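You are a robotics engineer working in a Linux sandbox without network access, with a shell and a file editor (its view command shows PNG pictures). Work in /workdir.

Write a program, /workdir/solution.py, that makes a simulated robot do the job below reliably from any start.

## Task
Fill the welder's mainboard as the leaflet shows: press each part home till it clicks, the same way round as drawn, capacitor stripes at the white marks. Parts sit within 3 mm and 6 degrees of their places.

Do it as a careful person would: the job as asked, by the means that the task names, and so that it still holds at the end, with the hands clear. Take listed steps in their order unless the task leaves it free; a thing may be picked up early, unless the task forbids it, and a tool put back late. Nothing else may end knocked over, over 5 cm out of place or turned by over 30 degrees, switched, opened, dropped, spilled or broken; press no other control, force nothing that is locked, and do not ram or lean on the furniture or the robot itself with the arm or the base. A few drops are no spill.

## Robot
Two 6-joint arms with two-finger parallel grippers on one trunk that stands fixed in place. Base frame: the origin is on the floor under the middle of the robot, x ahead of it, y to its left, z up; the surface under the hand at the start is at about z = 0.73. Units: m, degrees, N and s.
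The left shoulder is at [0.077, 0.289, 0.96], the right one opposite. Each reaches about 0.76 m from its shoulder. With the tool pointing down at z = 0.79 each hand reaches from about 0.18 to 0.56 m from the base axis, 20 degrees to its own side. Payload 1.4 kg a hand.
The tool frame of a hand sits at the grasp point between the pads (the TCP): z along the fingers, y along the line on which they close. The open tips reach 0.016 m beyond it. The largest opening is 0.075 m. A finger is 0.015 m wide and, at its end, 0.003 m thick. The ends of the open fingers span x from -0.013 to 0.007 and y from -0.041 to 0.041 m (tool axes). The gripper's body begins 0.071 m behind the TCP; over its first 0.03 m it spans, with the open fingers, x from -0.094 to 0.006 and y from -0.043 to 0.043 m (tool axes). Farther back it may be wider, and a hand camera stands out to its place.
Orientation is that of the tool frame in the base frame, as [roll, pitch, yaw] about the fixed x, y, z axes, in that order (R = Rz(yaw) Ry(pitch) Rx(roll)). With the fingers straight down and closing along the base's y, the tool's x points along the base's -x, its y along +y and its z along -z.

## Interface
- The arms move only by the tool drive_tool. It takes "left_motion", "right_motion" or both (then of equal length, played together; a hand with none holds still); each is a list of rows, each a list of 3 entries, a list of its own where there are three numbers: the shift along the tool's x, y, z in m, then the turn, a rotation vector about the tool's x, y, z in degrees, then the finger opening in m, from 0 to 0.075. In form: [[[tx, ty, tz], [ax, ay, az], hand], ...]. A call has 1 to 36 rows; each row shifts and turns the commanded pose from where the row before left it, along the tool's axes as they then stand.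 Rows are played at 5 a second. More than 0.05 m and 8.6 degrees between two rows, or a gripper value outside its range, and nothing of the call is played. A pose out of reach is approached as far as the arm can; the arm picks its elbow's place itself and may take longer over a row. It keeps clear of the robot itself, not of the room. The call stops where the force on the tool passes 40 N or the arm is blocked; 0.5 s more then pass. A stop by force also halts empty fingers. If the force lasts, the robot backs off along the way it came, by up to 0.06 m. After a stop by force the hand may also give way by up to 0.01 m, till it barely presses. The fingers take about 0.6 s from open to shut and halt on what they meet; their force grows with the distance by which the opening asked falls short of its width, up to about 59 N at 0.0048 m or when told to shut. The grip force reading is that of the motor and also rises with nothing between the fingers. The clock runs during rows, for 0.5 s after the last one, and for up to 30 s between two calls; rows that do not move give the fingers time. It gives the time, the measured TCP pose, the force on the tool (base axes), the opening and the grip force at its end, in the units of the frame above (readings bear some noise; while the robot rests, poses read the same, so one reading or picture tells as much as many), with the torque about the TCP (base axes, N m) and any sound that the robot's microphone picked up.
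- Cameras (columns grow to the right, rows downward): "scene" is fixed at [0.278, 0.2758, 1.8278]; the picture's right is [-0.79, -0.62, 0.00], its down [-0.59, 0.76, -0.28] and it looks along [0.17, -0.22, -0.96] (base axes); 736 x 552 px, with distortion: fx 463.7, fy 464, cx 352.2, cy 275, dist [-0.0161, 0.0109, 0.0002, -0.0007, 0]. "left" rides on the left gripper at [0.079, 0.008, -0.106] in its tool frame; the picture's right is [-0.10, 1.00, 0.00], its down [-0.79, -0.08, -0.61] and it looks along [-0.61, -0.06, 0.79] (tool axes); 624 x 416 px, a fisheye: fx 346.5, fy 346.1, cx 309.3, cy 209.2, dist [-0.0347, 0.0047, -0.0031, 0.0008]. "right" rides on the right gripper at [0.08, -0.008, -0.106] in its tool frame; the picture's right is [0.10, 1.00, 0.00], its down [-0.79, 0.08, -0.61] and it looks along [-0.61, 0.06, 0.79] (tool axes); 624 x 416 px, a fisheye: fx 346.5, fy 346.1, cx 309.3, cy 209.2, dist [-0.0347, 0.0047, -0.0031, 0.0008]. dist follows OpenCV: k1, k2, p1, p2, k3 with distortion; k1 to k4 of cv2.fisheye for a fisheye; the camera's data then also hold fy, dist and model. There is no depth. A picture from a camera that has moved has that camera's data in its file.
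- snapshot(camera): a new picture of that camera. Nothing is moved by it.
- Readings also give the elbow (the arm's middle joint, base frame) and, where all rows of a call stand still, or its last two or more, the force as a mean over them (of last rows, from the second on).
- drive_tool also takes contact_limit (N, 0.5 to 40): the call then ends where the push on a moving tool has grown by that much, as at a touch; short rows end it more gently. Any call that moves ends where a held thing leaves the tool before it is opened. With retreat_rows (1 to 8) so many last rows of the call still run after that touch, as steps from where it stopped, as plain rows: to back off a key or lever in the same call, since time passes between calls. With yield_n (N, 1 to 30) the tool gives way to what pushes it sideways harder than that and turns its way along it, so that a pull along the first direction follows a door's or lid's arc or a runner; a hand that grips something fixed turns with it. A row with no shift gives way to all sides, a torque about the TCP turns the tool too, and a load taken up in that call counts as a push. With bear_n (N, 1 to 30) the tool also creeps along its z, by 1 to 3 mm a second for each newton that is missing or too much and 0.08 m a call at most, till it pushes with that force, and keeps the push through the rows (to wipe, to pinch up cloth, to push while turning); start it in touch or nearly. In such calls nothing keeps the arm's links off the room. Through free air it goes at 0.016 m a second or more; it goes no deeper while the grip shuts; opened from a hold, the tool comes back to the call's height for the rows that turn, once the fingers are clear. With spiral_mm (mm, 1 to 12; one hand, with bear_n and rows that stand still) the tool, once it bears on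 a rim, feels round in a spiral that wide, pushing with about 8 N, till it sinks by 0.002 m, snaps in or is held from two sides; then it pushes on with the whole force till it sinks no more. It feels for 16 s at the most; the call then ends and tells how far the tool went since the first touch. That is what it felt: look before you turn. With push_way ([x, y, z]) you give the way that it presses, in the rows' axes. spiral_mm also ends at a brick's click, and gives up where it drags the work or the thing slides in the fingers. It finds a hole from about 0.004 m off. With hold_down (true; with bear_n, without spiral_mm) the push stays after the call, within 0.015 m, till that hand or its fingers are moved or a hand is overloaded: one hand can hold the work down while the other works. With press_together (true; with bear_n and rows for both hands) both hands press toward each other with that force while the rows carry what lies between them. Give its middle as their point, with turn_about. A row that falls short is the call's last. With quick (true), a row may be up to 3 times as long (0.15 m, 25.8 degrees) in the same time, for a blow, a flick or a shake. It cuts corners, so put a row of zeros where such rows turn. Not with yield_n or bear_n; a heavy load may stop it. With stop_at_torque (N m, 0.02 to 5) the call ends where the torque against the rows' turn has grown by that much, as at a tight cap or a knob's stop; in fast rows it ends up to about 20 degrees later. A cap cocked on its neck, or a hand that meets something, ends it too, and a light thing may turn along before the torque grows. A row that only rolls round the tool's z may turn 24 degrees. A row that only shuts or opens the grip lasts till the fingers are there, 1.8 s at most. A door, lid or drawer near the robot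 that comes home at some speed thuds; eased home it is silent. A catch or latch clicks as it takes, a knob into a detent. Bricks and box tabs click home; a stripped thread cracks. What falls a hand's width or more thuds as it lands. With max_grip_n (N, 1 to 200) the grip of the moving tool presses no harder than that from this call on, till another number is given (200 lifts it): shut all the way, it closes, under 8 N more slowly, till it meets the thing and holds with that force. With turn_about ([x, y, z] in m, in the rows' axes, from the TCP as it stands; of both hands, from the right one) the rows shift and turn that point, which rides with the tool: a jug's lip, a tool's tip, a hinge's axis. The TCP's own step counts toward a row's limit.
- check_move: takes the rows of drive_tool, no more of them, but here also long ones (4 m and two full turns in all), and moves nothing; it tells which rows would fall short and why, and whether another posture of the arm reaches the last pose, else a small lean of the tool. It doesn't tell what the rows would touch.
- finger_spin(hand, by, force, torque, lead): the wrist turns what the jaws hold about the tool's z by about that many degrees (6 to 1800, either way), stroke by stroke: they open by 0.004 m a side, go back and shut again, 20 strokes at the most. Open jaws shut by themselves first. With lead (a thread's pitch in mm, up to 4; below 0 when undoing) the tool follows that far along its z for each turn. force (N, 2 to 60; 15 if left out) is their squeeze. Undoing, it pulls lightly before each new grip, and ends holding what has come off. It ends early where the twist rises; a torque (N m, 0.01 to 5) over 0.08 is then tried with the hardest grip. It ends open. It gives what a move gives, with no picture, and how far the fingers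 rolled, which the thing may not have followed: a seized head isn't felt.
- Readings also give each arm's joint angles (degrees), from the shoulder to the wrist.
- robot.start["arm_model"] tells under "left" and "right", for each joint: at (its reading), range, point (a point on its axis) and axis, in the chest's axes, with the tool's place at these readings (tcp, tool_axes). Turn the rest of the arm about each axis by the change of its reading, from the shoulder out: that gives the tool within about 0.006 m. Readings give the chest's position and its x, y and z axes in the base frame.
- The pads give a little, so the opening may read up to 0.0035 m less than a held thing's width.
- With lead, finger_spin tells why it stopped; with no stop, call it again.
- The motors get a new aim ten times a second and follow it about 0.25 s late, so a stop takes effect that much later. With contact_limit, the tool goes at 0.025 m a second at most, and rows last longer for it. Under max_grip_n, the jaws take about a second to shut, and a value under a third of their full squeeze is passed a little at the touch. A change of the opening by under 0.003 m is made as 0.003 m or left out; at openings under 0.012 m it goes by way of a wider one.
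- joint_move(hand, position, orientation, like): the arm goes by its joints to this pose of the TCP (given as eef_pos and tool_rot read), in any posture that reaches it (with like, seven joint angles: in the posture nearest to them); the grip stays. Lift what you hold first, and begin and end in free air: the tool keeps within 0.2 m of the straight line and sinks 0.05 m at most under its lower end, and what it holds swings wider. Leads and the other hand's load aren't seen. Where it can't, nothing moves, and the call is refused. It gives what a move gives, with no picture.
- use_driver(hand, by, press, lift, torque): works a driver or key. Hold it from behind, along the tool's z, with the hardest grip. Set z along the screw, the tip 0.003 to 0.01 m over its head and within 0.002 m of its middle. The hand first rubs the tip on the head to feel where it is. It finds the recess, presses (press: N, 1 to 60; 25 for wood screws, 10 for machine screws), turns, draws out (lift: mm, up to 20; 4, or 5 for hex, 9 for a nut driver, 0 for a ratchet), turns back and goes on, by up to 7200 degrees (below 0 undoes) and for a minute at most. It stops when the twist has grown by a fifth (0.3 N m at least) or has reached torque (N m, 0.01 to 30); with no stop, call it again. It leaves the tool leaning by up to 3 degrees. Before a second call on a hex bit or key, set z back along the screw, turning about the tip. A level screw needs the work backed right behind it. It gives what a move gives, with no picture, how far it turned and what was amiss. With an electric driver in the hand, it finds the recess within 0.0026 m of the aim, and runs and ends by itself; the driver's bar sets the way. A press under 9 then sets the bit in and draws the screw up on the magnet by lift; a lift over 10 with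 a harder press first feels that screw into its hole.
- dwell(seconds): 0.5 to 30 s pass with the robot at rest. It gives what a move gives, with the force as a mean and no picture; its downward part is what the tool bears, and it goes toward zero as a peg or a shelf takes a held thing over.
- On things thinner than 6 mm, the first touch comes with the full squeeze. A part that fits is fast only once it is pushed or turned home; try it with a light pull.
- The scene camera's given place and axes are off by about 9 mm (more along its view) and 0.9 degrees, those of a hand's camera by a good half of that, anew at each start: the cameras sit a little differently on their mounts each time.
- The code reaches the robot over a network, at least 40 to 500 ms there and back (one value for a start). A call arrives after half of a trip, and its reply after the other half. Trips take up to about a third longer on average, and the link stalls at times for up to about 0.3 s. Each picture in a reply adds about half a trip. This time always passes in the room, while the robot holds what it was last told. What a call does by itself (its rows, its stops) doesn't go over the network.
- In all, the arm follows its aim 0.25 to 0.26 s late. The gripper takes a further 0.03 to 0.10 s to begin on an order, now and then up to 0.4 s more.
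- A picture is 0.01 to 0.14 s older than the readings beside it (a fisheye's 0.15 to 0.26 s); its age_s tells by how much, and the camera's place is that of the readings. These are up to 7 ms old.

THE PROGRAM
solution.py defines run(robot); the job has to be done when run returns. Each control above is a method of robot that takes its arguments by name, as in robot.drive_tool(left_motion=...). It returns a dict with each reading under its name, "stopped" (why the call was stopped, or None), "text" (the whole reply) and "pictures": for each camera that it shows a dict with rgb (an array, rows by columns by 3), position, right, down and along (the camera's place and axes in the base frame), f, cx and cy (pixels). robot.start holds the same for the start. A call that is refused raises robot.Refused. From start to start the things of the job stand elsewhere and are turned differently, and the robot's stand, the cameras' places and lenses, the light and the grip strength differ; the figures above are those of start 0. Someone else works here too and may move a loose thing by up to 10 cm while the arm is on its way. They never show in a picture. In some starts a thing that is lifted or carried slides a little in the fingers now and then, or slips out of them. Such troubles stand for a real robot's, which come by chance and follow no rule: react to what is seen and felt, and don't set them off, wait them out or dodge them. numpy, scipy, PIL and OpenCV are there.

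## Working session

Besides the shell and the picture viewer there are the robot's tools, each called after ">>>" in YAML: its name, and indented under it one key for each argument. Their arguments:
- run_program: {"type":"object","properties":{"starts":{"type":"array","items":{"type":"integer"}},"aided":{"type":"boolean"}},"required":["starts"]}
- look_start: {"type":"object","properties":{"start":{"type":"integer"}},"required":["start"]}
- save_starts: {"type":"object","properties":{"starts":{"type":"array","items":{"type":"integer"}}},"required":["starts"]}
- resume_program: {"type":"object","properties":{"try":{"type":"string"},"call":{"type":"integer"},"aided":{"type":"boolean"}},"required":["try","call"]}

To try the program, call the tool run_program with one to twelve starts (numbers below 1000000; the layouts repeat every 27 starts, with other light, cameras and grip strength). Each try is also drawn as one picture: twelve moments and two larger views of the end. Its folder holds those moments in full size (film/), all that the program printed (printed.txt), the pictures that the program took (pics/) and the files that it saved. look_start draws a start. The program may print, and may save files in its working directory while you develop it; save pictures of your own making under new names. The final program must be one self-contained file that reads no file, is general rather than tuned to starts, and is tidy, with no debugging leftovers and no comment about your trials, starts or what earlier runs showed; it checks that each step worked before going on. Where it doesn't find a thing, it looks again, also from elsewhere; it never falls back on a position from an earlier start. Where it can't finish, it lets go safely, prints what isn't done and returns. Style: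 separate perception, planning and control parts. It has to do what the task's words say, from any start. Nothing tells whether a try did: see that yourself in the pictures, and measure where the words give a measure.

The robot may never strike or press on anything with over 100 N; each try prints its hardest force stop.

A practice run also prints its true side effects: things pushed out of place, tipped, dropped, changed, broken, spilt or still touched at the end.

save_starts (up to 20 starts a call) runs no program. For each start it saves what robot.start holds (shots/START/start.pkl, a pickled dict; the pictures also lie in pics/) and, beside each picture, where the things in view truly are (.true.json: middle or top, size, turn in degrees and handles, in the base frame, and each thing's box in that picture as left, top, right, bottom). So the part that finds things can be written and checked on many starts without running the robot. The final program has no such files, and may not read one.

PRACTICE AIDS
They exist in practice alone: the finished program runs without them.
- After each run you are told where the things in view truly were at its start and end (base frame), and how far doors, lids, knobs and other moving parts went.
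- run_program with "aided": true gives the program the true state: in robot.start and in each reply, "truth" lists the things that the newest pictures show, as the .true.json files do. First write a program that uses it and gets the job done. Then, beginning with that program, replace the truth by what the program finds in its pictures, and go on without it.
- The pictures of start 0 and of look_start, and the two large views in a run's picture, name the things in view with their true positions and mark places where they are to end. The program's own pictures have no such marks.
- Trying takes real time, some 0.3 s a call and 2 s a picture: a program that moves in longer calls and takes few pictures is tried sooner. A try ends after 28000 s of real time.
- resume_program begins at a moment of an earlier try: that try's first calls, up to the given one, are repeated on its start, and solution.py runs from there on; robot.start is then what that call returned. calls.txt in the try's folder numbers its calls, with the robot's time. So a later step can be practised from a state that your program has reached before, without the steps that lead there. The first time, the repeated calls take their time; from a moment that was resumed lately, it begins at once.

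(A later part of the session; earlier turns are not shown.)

View /tmp/a.png

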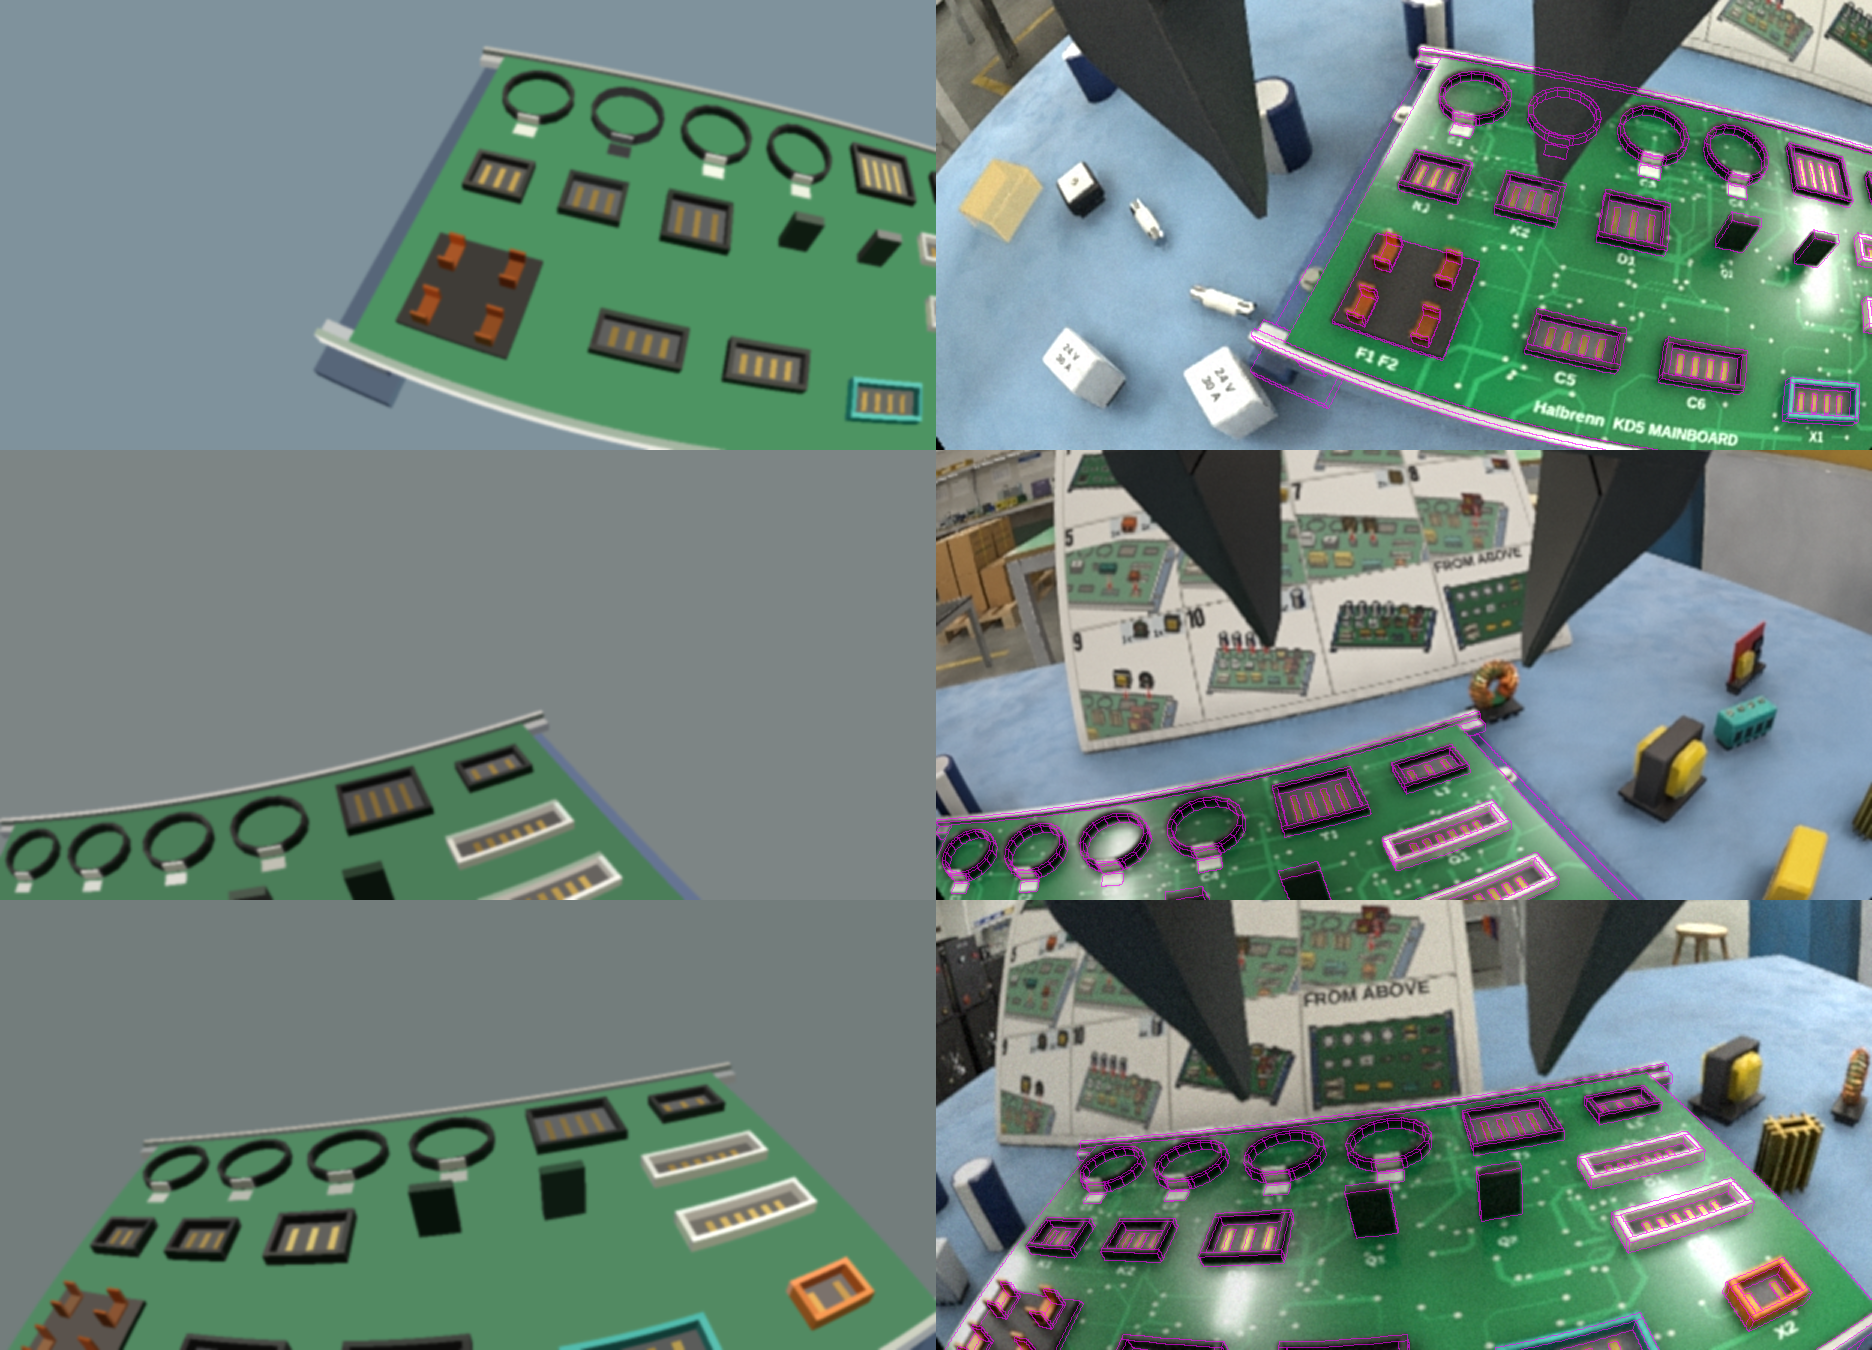

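```bash
cd /workdir; ls -la . dev dev/src runs
```

```text
.:
total 48
drwxr-xr-x  8 agent agent 4096 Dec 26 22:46 .
drwxr-xr-x 22 root  root  4096 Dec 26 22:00 ..
drwxr-xr-x  2 agent agent 4096 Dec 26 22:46 __pycache__
drwxr-xr-x  3 agent agent 4096 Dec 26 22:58 dev
drwxr-xr-x  2 agent agent 4096 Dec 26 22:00 pics
drwxr-xr-x 12 agent agent 4096 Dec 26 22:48 runs
drwxr-xr-x 22 agent agent 4096 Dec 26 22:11 shots
-rw-r--r--  1 agent agent 9448 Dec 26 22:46 solution.py
drwxr-xr-x  3 agent agent 4096 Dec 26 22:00 start0

dev:
total 5684
drwxr-xr-x 3 agent agent    4096 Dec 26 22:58 .
drwxr-xr-x 8 agent agent    4096 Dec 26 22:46 ..
-rw-r--r-- 1 agent agent   25123 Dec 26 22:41 ba.pkl
-rw-r--r-- 1 agent agent    2505 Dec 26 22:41 ba.py
-rw-r--r-- 1 agent agent      71 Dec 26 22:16 base_explore.py
-rw-r--r-- 1 agent agent    1194 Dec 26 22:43 boardviews.py
-rw-r--r-- 1 agent agent     511 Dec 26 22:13 cam.py
-rw-r--r-- 1 agent agent     488 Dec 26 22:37 data.py
-rw-r--r-- 1 agent agent    2093 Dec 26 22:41 errfit.py
-rw-r--r-- 1 agent agent    3900 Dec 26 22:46 exp1.py
-rw-r--r-- 1 agent agent    2519 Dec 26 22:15 kin.py
-rw-r--r-- 1 agent agent     875 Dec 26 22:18 leaf.py
-rw-r--r-- 1 agent agent     198 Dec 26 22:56 lib.py
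-rwxr-xr-x 1 agent agent     133 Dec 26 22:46 mk.sh
-rw-r--r-- 1 agent agent    3357 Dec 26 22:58 models.py
-rw-r--r-- 1 agent agent 2056291 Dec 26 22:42 ortho.png
-rw-r--r-- 1 agent agent     746 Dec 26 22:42 ortho.py
-rw-r--r-- 1 agent agent 3654829 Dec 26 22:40 pairs.pkl
-rw-r--r-- 1 agent agent     731 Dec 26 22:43 partzoom.py
-rw-r--r-- 1 agent agent    2634 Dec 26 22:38 sfm.py
drwxr-xr-x 2 agent agent    4096 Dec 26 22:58 src

dev/src:
total 32
drwxr-xr-x 2 agent agent  4096 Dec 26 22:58 .
drwxr-xr-x 3 agent agent  4096 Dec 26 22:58 ..
-rw-r--r-- 1 agent agent  2551 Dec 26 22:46 a_geometry.py
-rw-r--r-- 1 agent agent  3619 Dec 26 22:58 b0_solids.py
-rw-r--r-- 1 agent agent 11778 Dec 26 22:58 c0_render.py
-rw-r--r-- 1 agent agent  2997 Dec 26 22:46 d_kinematics.py

runs:
total 48
drwxr-xr-x 12 agent agent 4096 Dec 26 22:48 .
drwxr-xr-x  8 agent agent 4096 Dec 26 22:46 ..
drwxr-xr-x  3 agent agent 4096 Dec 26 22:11 002_start1
drwxr-xr-x  4 agent agent 4096 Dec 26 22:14 003_start0
drwxr-xr-x  4 agent agent 4096 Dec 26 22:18 004_start0
drwxr-xr-x  4 agent agent 4096 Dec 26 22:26 005_start0
drwxr-xr-x  4 agent agent 4096 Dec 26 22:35 006_start0
drwxr-xr-x  4 agent agent 4096 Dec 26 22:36 006_start1
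drwxr-xr-x  4 agent agent 4096 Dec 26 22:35 006_start4
drwxr-xr-x  4 agent agent 4096 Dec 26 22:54 007_start0
drwxr-xr-x  4 agent agent 4096 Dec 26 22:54 007_start2
drwxr-xr-x  4 agent agent 4096 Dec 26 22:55 007_start5
```

```bash
cd /workdir/dev; cat src/a_geometry.py src/b0_solids.py src/c0_render.py
```

```text
"""Fill the welder's mainboard in the order of its leaflet.

Geometry    rigid transforms
Shapes      the board, its parts and the hand, built from convex solids
Perception  those shapes rendered and fitted to the hand cameras' pictures
Arm model   kinematics, and their calibration against what the cameras see
Planning    grasps that can be reached and touch nothing else
Control     joint moves that make up for friction, and pushes of a set force
Job         survey, then pick, align, press and check each part

Lengths are in m and angles in radians, except in the shape tables (mm).
"""
import itertools

import cv2
import numpy as np
from scipy.spatial import ConvexHull
from scipy.spatial.transform import Rotation

MM = 0.001
DEG = np.pi / 180
UP = np.array([0.0, 0.0, 1.0])


# ---------------------------------------------------------------- Geometry

def turn(vector):
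    """Rotation matrix of a rotation vector."""
    return cv2.Rodrigues(np.asarray(vector, float))[0]


def turn_vector(matrix):
    return Rotation.from_matrix(matrix).as_rotvec()


def pose(position=(0, 0, 0), rotation=None):
    result = np.eye(4)
    result[:3, 3] = position
    if rotation is not None:
        result[:3, :3] = rotation
    return result


def inverse(frame):
    return pose(-frame[:3, :3].T @ frame[:3, 3], frame[:3, :3].T)


def apply(frame, points):
    return np.asarray(points) @ frame[:3, :3].T + frame[:3, 3]


def step_pose(step):
    """Pose of a six-vector: shift, then rotation vector."""
    return pose(step[:3], turn(step[3:]))


def step_between(a, b):
    """Six-vector that leads from pose a to pose b, in the axes of a."""
    relative = inverse(a) @ b
    return np.r_[relative[:3, 3], turn_vector(relative[:3, :3])]


def blend(a, b, share):
    return a @ step_pose(share * step_between(a, b))


def shifted(frame, shift):
    return pose(frame[:3, 3] + shift, frame[:3, :3])


def upright(position, yaw):
    return pose(position, turn(UP * yaw))


def yaw_of(frame):
    return np.arctan2(frame[1, 0] - frame[0, 1], frame[0, 0] + frame[1, 1])


def lean_of(frame):
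    return np.arccos(np.clip(frame[2, 2], -1, 1))


def tool_pose(position, yaw=0.0, tilt=0.0):
    """Fingers down, then tilted away from the robot and turned by yaw."""
    return pose(position, turn(UP * yaw) @ turn([0, np.pi - tilt, 0]))


def spread(shift, angle):
    """Information matrix of independent errors in mm and degrees."""
    sigma = np.r_[np.broadcast_to(shift, 3) * MM, np.broadcast_to(angle, 3) * DEG]
    return np.diag(sigma ** -2.0)


# ------------------------------------------------------------------ Shapes

class Shape:
    """Convex solids, each given as (corner points in mm, colour[, smooth axis]).

    The faces of a solid that look the same way form a patch of one colour;
    a round solid is one patch all round its smooth axis.
    """

    def __init__(self, solids):
        self.planes, self.patches, outlines, colours, facings = [], [], [], [], []
        for corners, colour, *smooth in solids:
            corners = np.asarray(corners, float) * MM
            hull = ConvexHull(corners)
            planes = hull.equations[np.unique(hull.equations.round(5), axis=0, return_index=True)[1]]
            axis = np.argmax(np.abs(planes[:, :3]) * [1, 1.01, 1.02], axis=1)
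            side = 2 * axis + (planes[np.arange(len(planes)), axis] < 0)
            if smooth:
                side[axis != smooth[0]] = 6
            sides, patch = np.unique(side, return_inverse=True)
            self.planes.append(planes)
            self.patches.append(patch + len(colours))
            colours += [colour] * len(sides)
            facings += [planes[side == s, :3].mean(axis=0) for s in sides]
            outlines.append(outline(corners, hull.simplices))
        self.colours = np.array(colours, np.float32)
        self.facings = np.array(facings)
        self.outline = np.vstack(outlines)
        self.starts = np.cumsum([0] + [len(points) for points in outlines[:-1]])


def outline(corners, triangles):
    """Corners of a solid, and enough points between them to bound it in a fisheye."""
    pieces = int(np.ptp(corners, axis=0).max() / 0.04) + 1
    if pieces == 1:
        return corners
    a, b = corners[triangles].reshape(-1, 3), corners[np.roll(triangles, 1, axis=1)].reshape(-1, 3)
    return np.unique(np.vstack([a + (b - a) * k / pieces for k in range(pieces)]).round(5), axis=0)


def block(x, y, length, width, low, high, colour, bevel=0.0):
    half = np.array([length, width, high - low]) / 2
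    signs = np.array(list(itertools.product((-1, 1), repeat=3)))
    insets = bevel * (1 - np.eye(3)) if bevel else np.zeros((1, 3))
    corners = np.vstack([signs * (half - inset) for inset in insets])
    return corners + [x, y, (low + high) / 2], colour


def circle(radius, count=20):
    angles = np.arange(count) * 2 * np.pi / count
    return radius * np.c_[np.cos(angles), np.sin(angles)]


def post(x, y, levels, colour, count=20):
    """Upright round solid through (height, diameter) levels."""
    rings = [np.c_[circle(size / 2, count) + [x, y], np.full(count, z)] for z, size in levels]
    return np.vstack(rings), colour, 2


def rod(start, end, z, diameter, colour):
    """Round solid lying along x."""
    ring = circle(diameter / 2, 16) + [0, z]
    return np.vstack([np.c_[np.full(16, x), ring] for x in (start, end)]), colour, 0


def walls(x, y, length, width, thick, low, high, colour):
    """Four walls round an opening of this length and width."""
    return ([block(x + s * (length + thick) / 2, y, thick, width, low, high, colour) for s in (-1, 1)]
            + [block(x, y + s * (width + thick) / 2, length + 2 * thick, thick, low, high, colour)
               for s in (-1, 1)])


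def collar(x, y, bore, thick, high, colour, count=16):
    inner, outer = circle(bore / 2, count), circle(bore / 2 + thick, count)
    pieces = [np.vstack([inner[[k - 1, k]], outer[[k - 1, k]]]) + [x, y] for k in range(count)]
    return [(np.vstack([np.c_[piece, np.full(4, z)] for z in (0, high)]), colour, 2) for piece in pieces]


def row(count, pitch):
    return (np.arange(count) - (count - 1) / 2) * pitch


# -------------------------------------------------------------- Perception

class Lens:
    """A fisheye lens: points to pixels, and the ray of every pixel."""

    def __init__(self, data):
        self.focal = np.array([data["f"], data["fy"]])
        self.centre = np.array([data["cx"], data["cy"]])
        self.dist = np.array(data["dist"], float)
        self.size = np.array(data["rgb"].shape[1::-1])
        self.rays = {fine: self.grid(fine) for fine in (1, 2)}

    def bend(self, angle):
        return angle * np.polyval(np.r_[self.dist[::-1], 1], angle ** 2)

    def grid(self, fine):
        columns, rows = (((np.arange(n * fine) + 0.5) / fine - 0.5) for n in self.size)
        pixels = np.stack(np.meshgrid(columns, rows), axis=-1)
        return np.ascontiguousarray(np.moveaxis(self.ray(pixels), -1, 0), np.float32)

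    def ray(self, pixels):
        flat = (np.asarray(pixels) - self.centre) / self.focal
        radius = np.linalg.norm(flat, axis=-1, keepdims=True) + 1e-9
        angles = np.linspace(0, 1.4, 2000)
        angle = np.interp(radius, self.bend(angles), angles)
        return np.concatenate([flat / radius * np.sin(angle), np.cos(angle)], axis=-1)

    def project(self, points):
        radius = np.hypot(points[..., 0], points[..., 1]) + 1e-9
        angle = np.minimum(np.arctan2(radius, points[..., 2]), 1.4)
        return self.centre + self.focal * points[..., :2] * (self.bend(angle) / radius)[..., None]

    def flow(self, frame, points):
        """Pixel motion of a body's points for a small step of its pose."""
        seen = apply(frame, points)
        pixels = self.project(seen)
        slope = np.stack([self.project(seen + 1e-5 * axis) - pixels for axis in frame[:3, :3].T], -1) / 1e-5
        return np.concatenate([slope, np.cross(points[:, None], slope)], axis=-1)

    def window(self, points, margin):
        """Left, top, right and bottom of the pixels that hold these points."""
        pixels = self.project(points)
        low = np.clip(np.floor(pixels.min(axis=0)) - margin, 0, self.size)
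        high = np.clip(np.ceil(pixels.max(axis=0)) + margin, 0, self.size)
        return np.r_[low, high].astype(int)


class Body:
    """Shapes that move as one, with their pose in the camera's frame."""

    def __init__(self, pieces, frame):
        self.pieces = pieces
        self.frame = frame

    def points(self):
        return np.vstack([apply(self.frame @ place, shape.outline) for shape, place in self.pieces])


class Rendering:
    """Which patch of which body each ray of a window meets first."""

    def __init__(self, lens, bodies, window, up, fine):
        self.window, self.fine = window, fine
        left, top, right, bottom = window * fine
        self.rays = lens.rays[fine][:, top:bottom, left:right]
        self.nearness = np.zeros(self.rays.shape[1:], np.float32)
        self.patch = np.zeros(self.rays.shape[1:], np.int32)
        colours, owners = [np.float32([MAT])], [-1]
        for index, body in enumerate(bodies):
            for shape, place in body.pieces:
                frame = body.frame @ place
                self.draw(lens, shape, frame, len(owners))
                light = np.interp(shape.facings @ frame[:3, :3].T @ up, (-1, 0, 1), SHADING)
                colours.append(shape.colours * light[:, None])
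                owners += [index] * len(light)
        self.colours = np.vstack(colours).astype(np.float32)
        self.owners = np.array(owners)

    def draw(self, lens, shape, frame, first):
        pixels = (lens.project(apply(frame, shape.outline)) - self.window[:2]) * self.fine
        size = self.patch.shape[::-1]
        lows = np.clip(np.minimum.reduceat(pixels, shape.starts) - 2 * self.fine, 0, size).astype(int)
        highs = np.clip(np.maximum.reduceat(pixels, shape.starts) + 3 * self.fine, 0, size).astype(int)
        eye = inverse(frame)[:3, 3]
        for solid in np.flatnonzero((highs > lows).all(axis=1)):
            planes = shape.planes[solid]
            height = planes[:, :3] @ eye + planes[:, 3]
            front = height > 0
            if not front.any():
                continue
            area = np.s_[lows[solid, 1]:highs[solid, 1], lows[solid, 0]:highs[solid, 0]]
            rays = self.rays[(slice(None),) + area]
            slopes = (planes[:, :3] @ frame[:3, :3].T / -height[:, None]).astype(np.float32)
            flat = rays.reshape(3, -1)
            entries, exits = slopes[front] @ flat, slopes[~front] @ flat
            entry = entries.min(axis=0)
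            hit = entry > np.maximum(exits.max(axis=0), self.nearness[area].ravel())
            mask = hit.reshape(rays.shape[1:])
            self.nearness[area][mask] = entry[hit]
            self.patch[area][mask] = first + shape.patches[solid][front][entries[:, hit].argmin(axis=0)]

    def coarse(self, values):
        return values[::self.fine, ::self.fine]

    def mask(self, index):
        return self.owners[self.coarse(self.patch)] == index

    def paint(self, colours):
        image = np.take(colours, self.patch, axis=0)
        if self.fine > 1:
            image = cv2.resize(image, None, fx=1 / self.fine, fy=1 / self.fine, interpolation=cv2.INTER_AREA)
        return blurred(image, LENS_BLUR)

    def match_colours(self, image, slack):
        """Patch colours as this picture shows them, given so many pixels of misfit."""
        patch = self.patch
        inside = np.ones(patch.shape, np.uint8)
        inside[1:] &= patch[1:] == patch[:-1]
        inside[:, 1:] &= patch[:, 1:] == patch[:, :-1]
        depth = self.coarse(cv2.distanceTransform(inside, cv2.DIST_L2, 3)) / self.fine + 0.3
        weight = np.minimum(depth / (1.5 * slack), 1).ravel() ** 3
        labels = self.coarse(patch).ravel()
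        area = np.bincount(labels, weight, len(self.colours))[:, None]
        stiffness = 6 * slack ** 2
        colours = self.colours.copy()
        for _ in range(2):
            error = (image - self.paint(colours)).reshape(-1, 3)
            total = np.stack([np.bincount(labels, weight * e, len(colours)) for e in error.T], axis=1)
            colours += (total + stiffness * (self.colours - colours)) / (area + stiffness)
        return colours

    def nearest(self, reach):
        """Per pixel, the nearest body within reach and its distance."""
        key = np.floor(self.coarse(self.nearness) * 1000) * 64 + self.owners[self.coarse(self.patch)] + 1
        key = cv2.dilate(key.astype(np.float32), np.ones((2 * reach + 1,) * 2, np.uint8))
        return key % 64 - 1, 1000 / np.maximum(key // 64, 1)


LENS_BLUR = 0.9
SHADING = (0.35, 0.62, 1.0)


def blurred(image, sigma):
    return cv2.GaussianBlur(image, (0, 0), sigma, borderType=cv2.BORDER_REPLICATE)


def contrast(image, scale):
    """The picture's structure at one scale, free of slow changes in the light."""
    return blurred(image, scale) - blurred(image, 3 * scale + 1)


def crop(image, window):
    return image[window[1]:window[3], window[0]:window[2]]


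class Fit:
    """A body's pose as found in a picture, how certain it is and how well it matches."""

    def __init__(self, frame, information=None, likeness=0.0, support=0):
        self.frame = frame
        self.information = np.zeros((6, 6)) if information is None else information
        self.likeness = likeness
        self.support = support


class Picture:
    """A hand camera's picture, to which bodies are fitted."""

    def __init__(self, lens, rgb, up, gain=1.0):
        self.lens, self.up = lens, up
        self.image = rgb.astype(np.float32) * np.float32(gain)

    def compare(self, bodies, index, scale, margin=0):
        """Rendering round one body, with the picture and the model at this scale."""
        window = self.lens.window(bodies[index].points(), int(4 * scale + 6 + margin))
        size = window[2:] - window[:2]
        if size.min() < 12:
            return None
        view = Rendering(self.lens, bodies, window, self.up, 2 if size.prod() < 40000 and scale < 2 else 1)
        image = crop(self.image, window)
        model = view.paint(view.match_colours(image, scale + margin))
        return view, contrast(image, scale), contrast(model, scale)

    def fit(self, bodies, index, prior, scales):
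        """Move one body till it matches the picture, from coarse scales to fine ones."""
        expected, result = bodies[index].frame, Fit(bodies[index].frame)
        for scale in scales:
            result = self.fit_once(bodies, index, expected, prior, scale)
            bodies[index].frame = result.frame
        return result

    def fit_once(self, bodies, index, expected, prior, scale):
        frame = bodies[index].frame
        compared = self.compare(bodies, index, scale)
        if compared is None:
            return Fit(frame)
        view, seen, model = compared
        owner, distance = view.nearest(int(1.5 * scale + 1.5))
        slope = np.stack([cv2.Sobel(model, -1, *order, scale=1 / 8) for order in ((1, 0), (0, 1))], axis=-1)
        strength = np.einsum("yxcd,yxcd->yx", slope, slope)
        usable = np.zeros(owner.shape, bool)
        stride = max(1, int(scale / 1.4))
        usable[2:-2:stride, 2:-2:stride] = True
        rows, columns = np.nonzero(usable & (owner == index) & (strength > (3.0 / scale) ** 2))
        if len(rows) < 20:
            return Fit(frame)
        thinning = len(rows) // 9000 + 1
        rows, columns = rows[::thinning], columns[::thinning]
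        rays = crop(np.moveaxis(self.lens.rays[1], 0, -1), view.window)[rows, columns]
        points = apply(inverse(frame), rays * distance[rows, columns, None])
        slope, strength, wanted = slope[rows, columns], strength[rows, columns], model[rows, columns]
        jacobian = slope @ self.lens.flow(frame, points)
        variance = 2.0 ** 2 + strength * (0.35 * scale) ** 2
        share = thinning * stride ** 2 / (25 * scale)
        for _ in range(8):
            pixels = (self.lens.project(apply(frame, points)) - view.window[:2]).astype(np.float32)
            found = cv2.remap(seen, pixels[:, None], None, cv2.INTER_LINEAR, borderMode=cv2.BORDER_REPLICATE)[:, 0]
            error = found - wanted
            weight = share / (variance + 0.25 * (error ** 2).sum(axis=1))
            weighted = (jacobian * weight[:, None, None]).reshape(-1, 6)
            information = weighted.T @ jacobian.reshape(-1, 6)
            gradient = weighted.T @ error.ravel() + prior @ step_between(expected, frame)
            frame = frame @ step_pose(-np.linalg.solve(information + prior, gradient))
        even = 1 / variance[:, None]
        likeness = (even * found * wanted).sum() / np.sqrt((even * found ** 2).sum() * (even * wanted ** 2).sum() + 1e-9)
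        return Fit(frame, information, likeness, len(rows) * thinning * stride ** 2)

    def slide(self, bodies, index, reach, scale):
        """Shift one body across the view, by up to reach pixels, to its best match."""
        compared = self.compare(bodies, index, scale, reach)
        if compared is None:
            return
        view, seen, model = compared
        owner, distance = view.nearest(int(1.5 * scale + 1.5))
        mine = owner == index
        if mine.sum() < 30:
            return
        seen, model = (image / np.sqrt(np.linalg.norm(image, axis=2, keepdims=True) + 4) for image in (seen, model))
        padded = cv2.copyMakeBorder(seen, *[reach] * 4, cv2.BORDER_CONSTANT)
        score = cv2.matchTemplate(padded, model * mine[..., None], cv2.TM_CCORR)
        shift = np.array(cv2.minMaxLoc(score)[3]) - reach
        middle = np.argwhere(mine).mean(axis=0)[::-1] + view.window[:2]
        move = (self.lens.ray(middle + shift) - self.lens.ray(middle)) * np.median(distance[mine])
        bodies[index].frame = shifted(bodies[index].frame, move)
```

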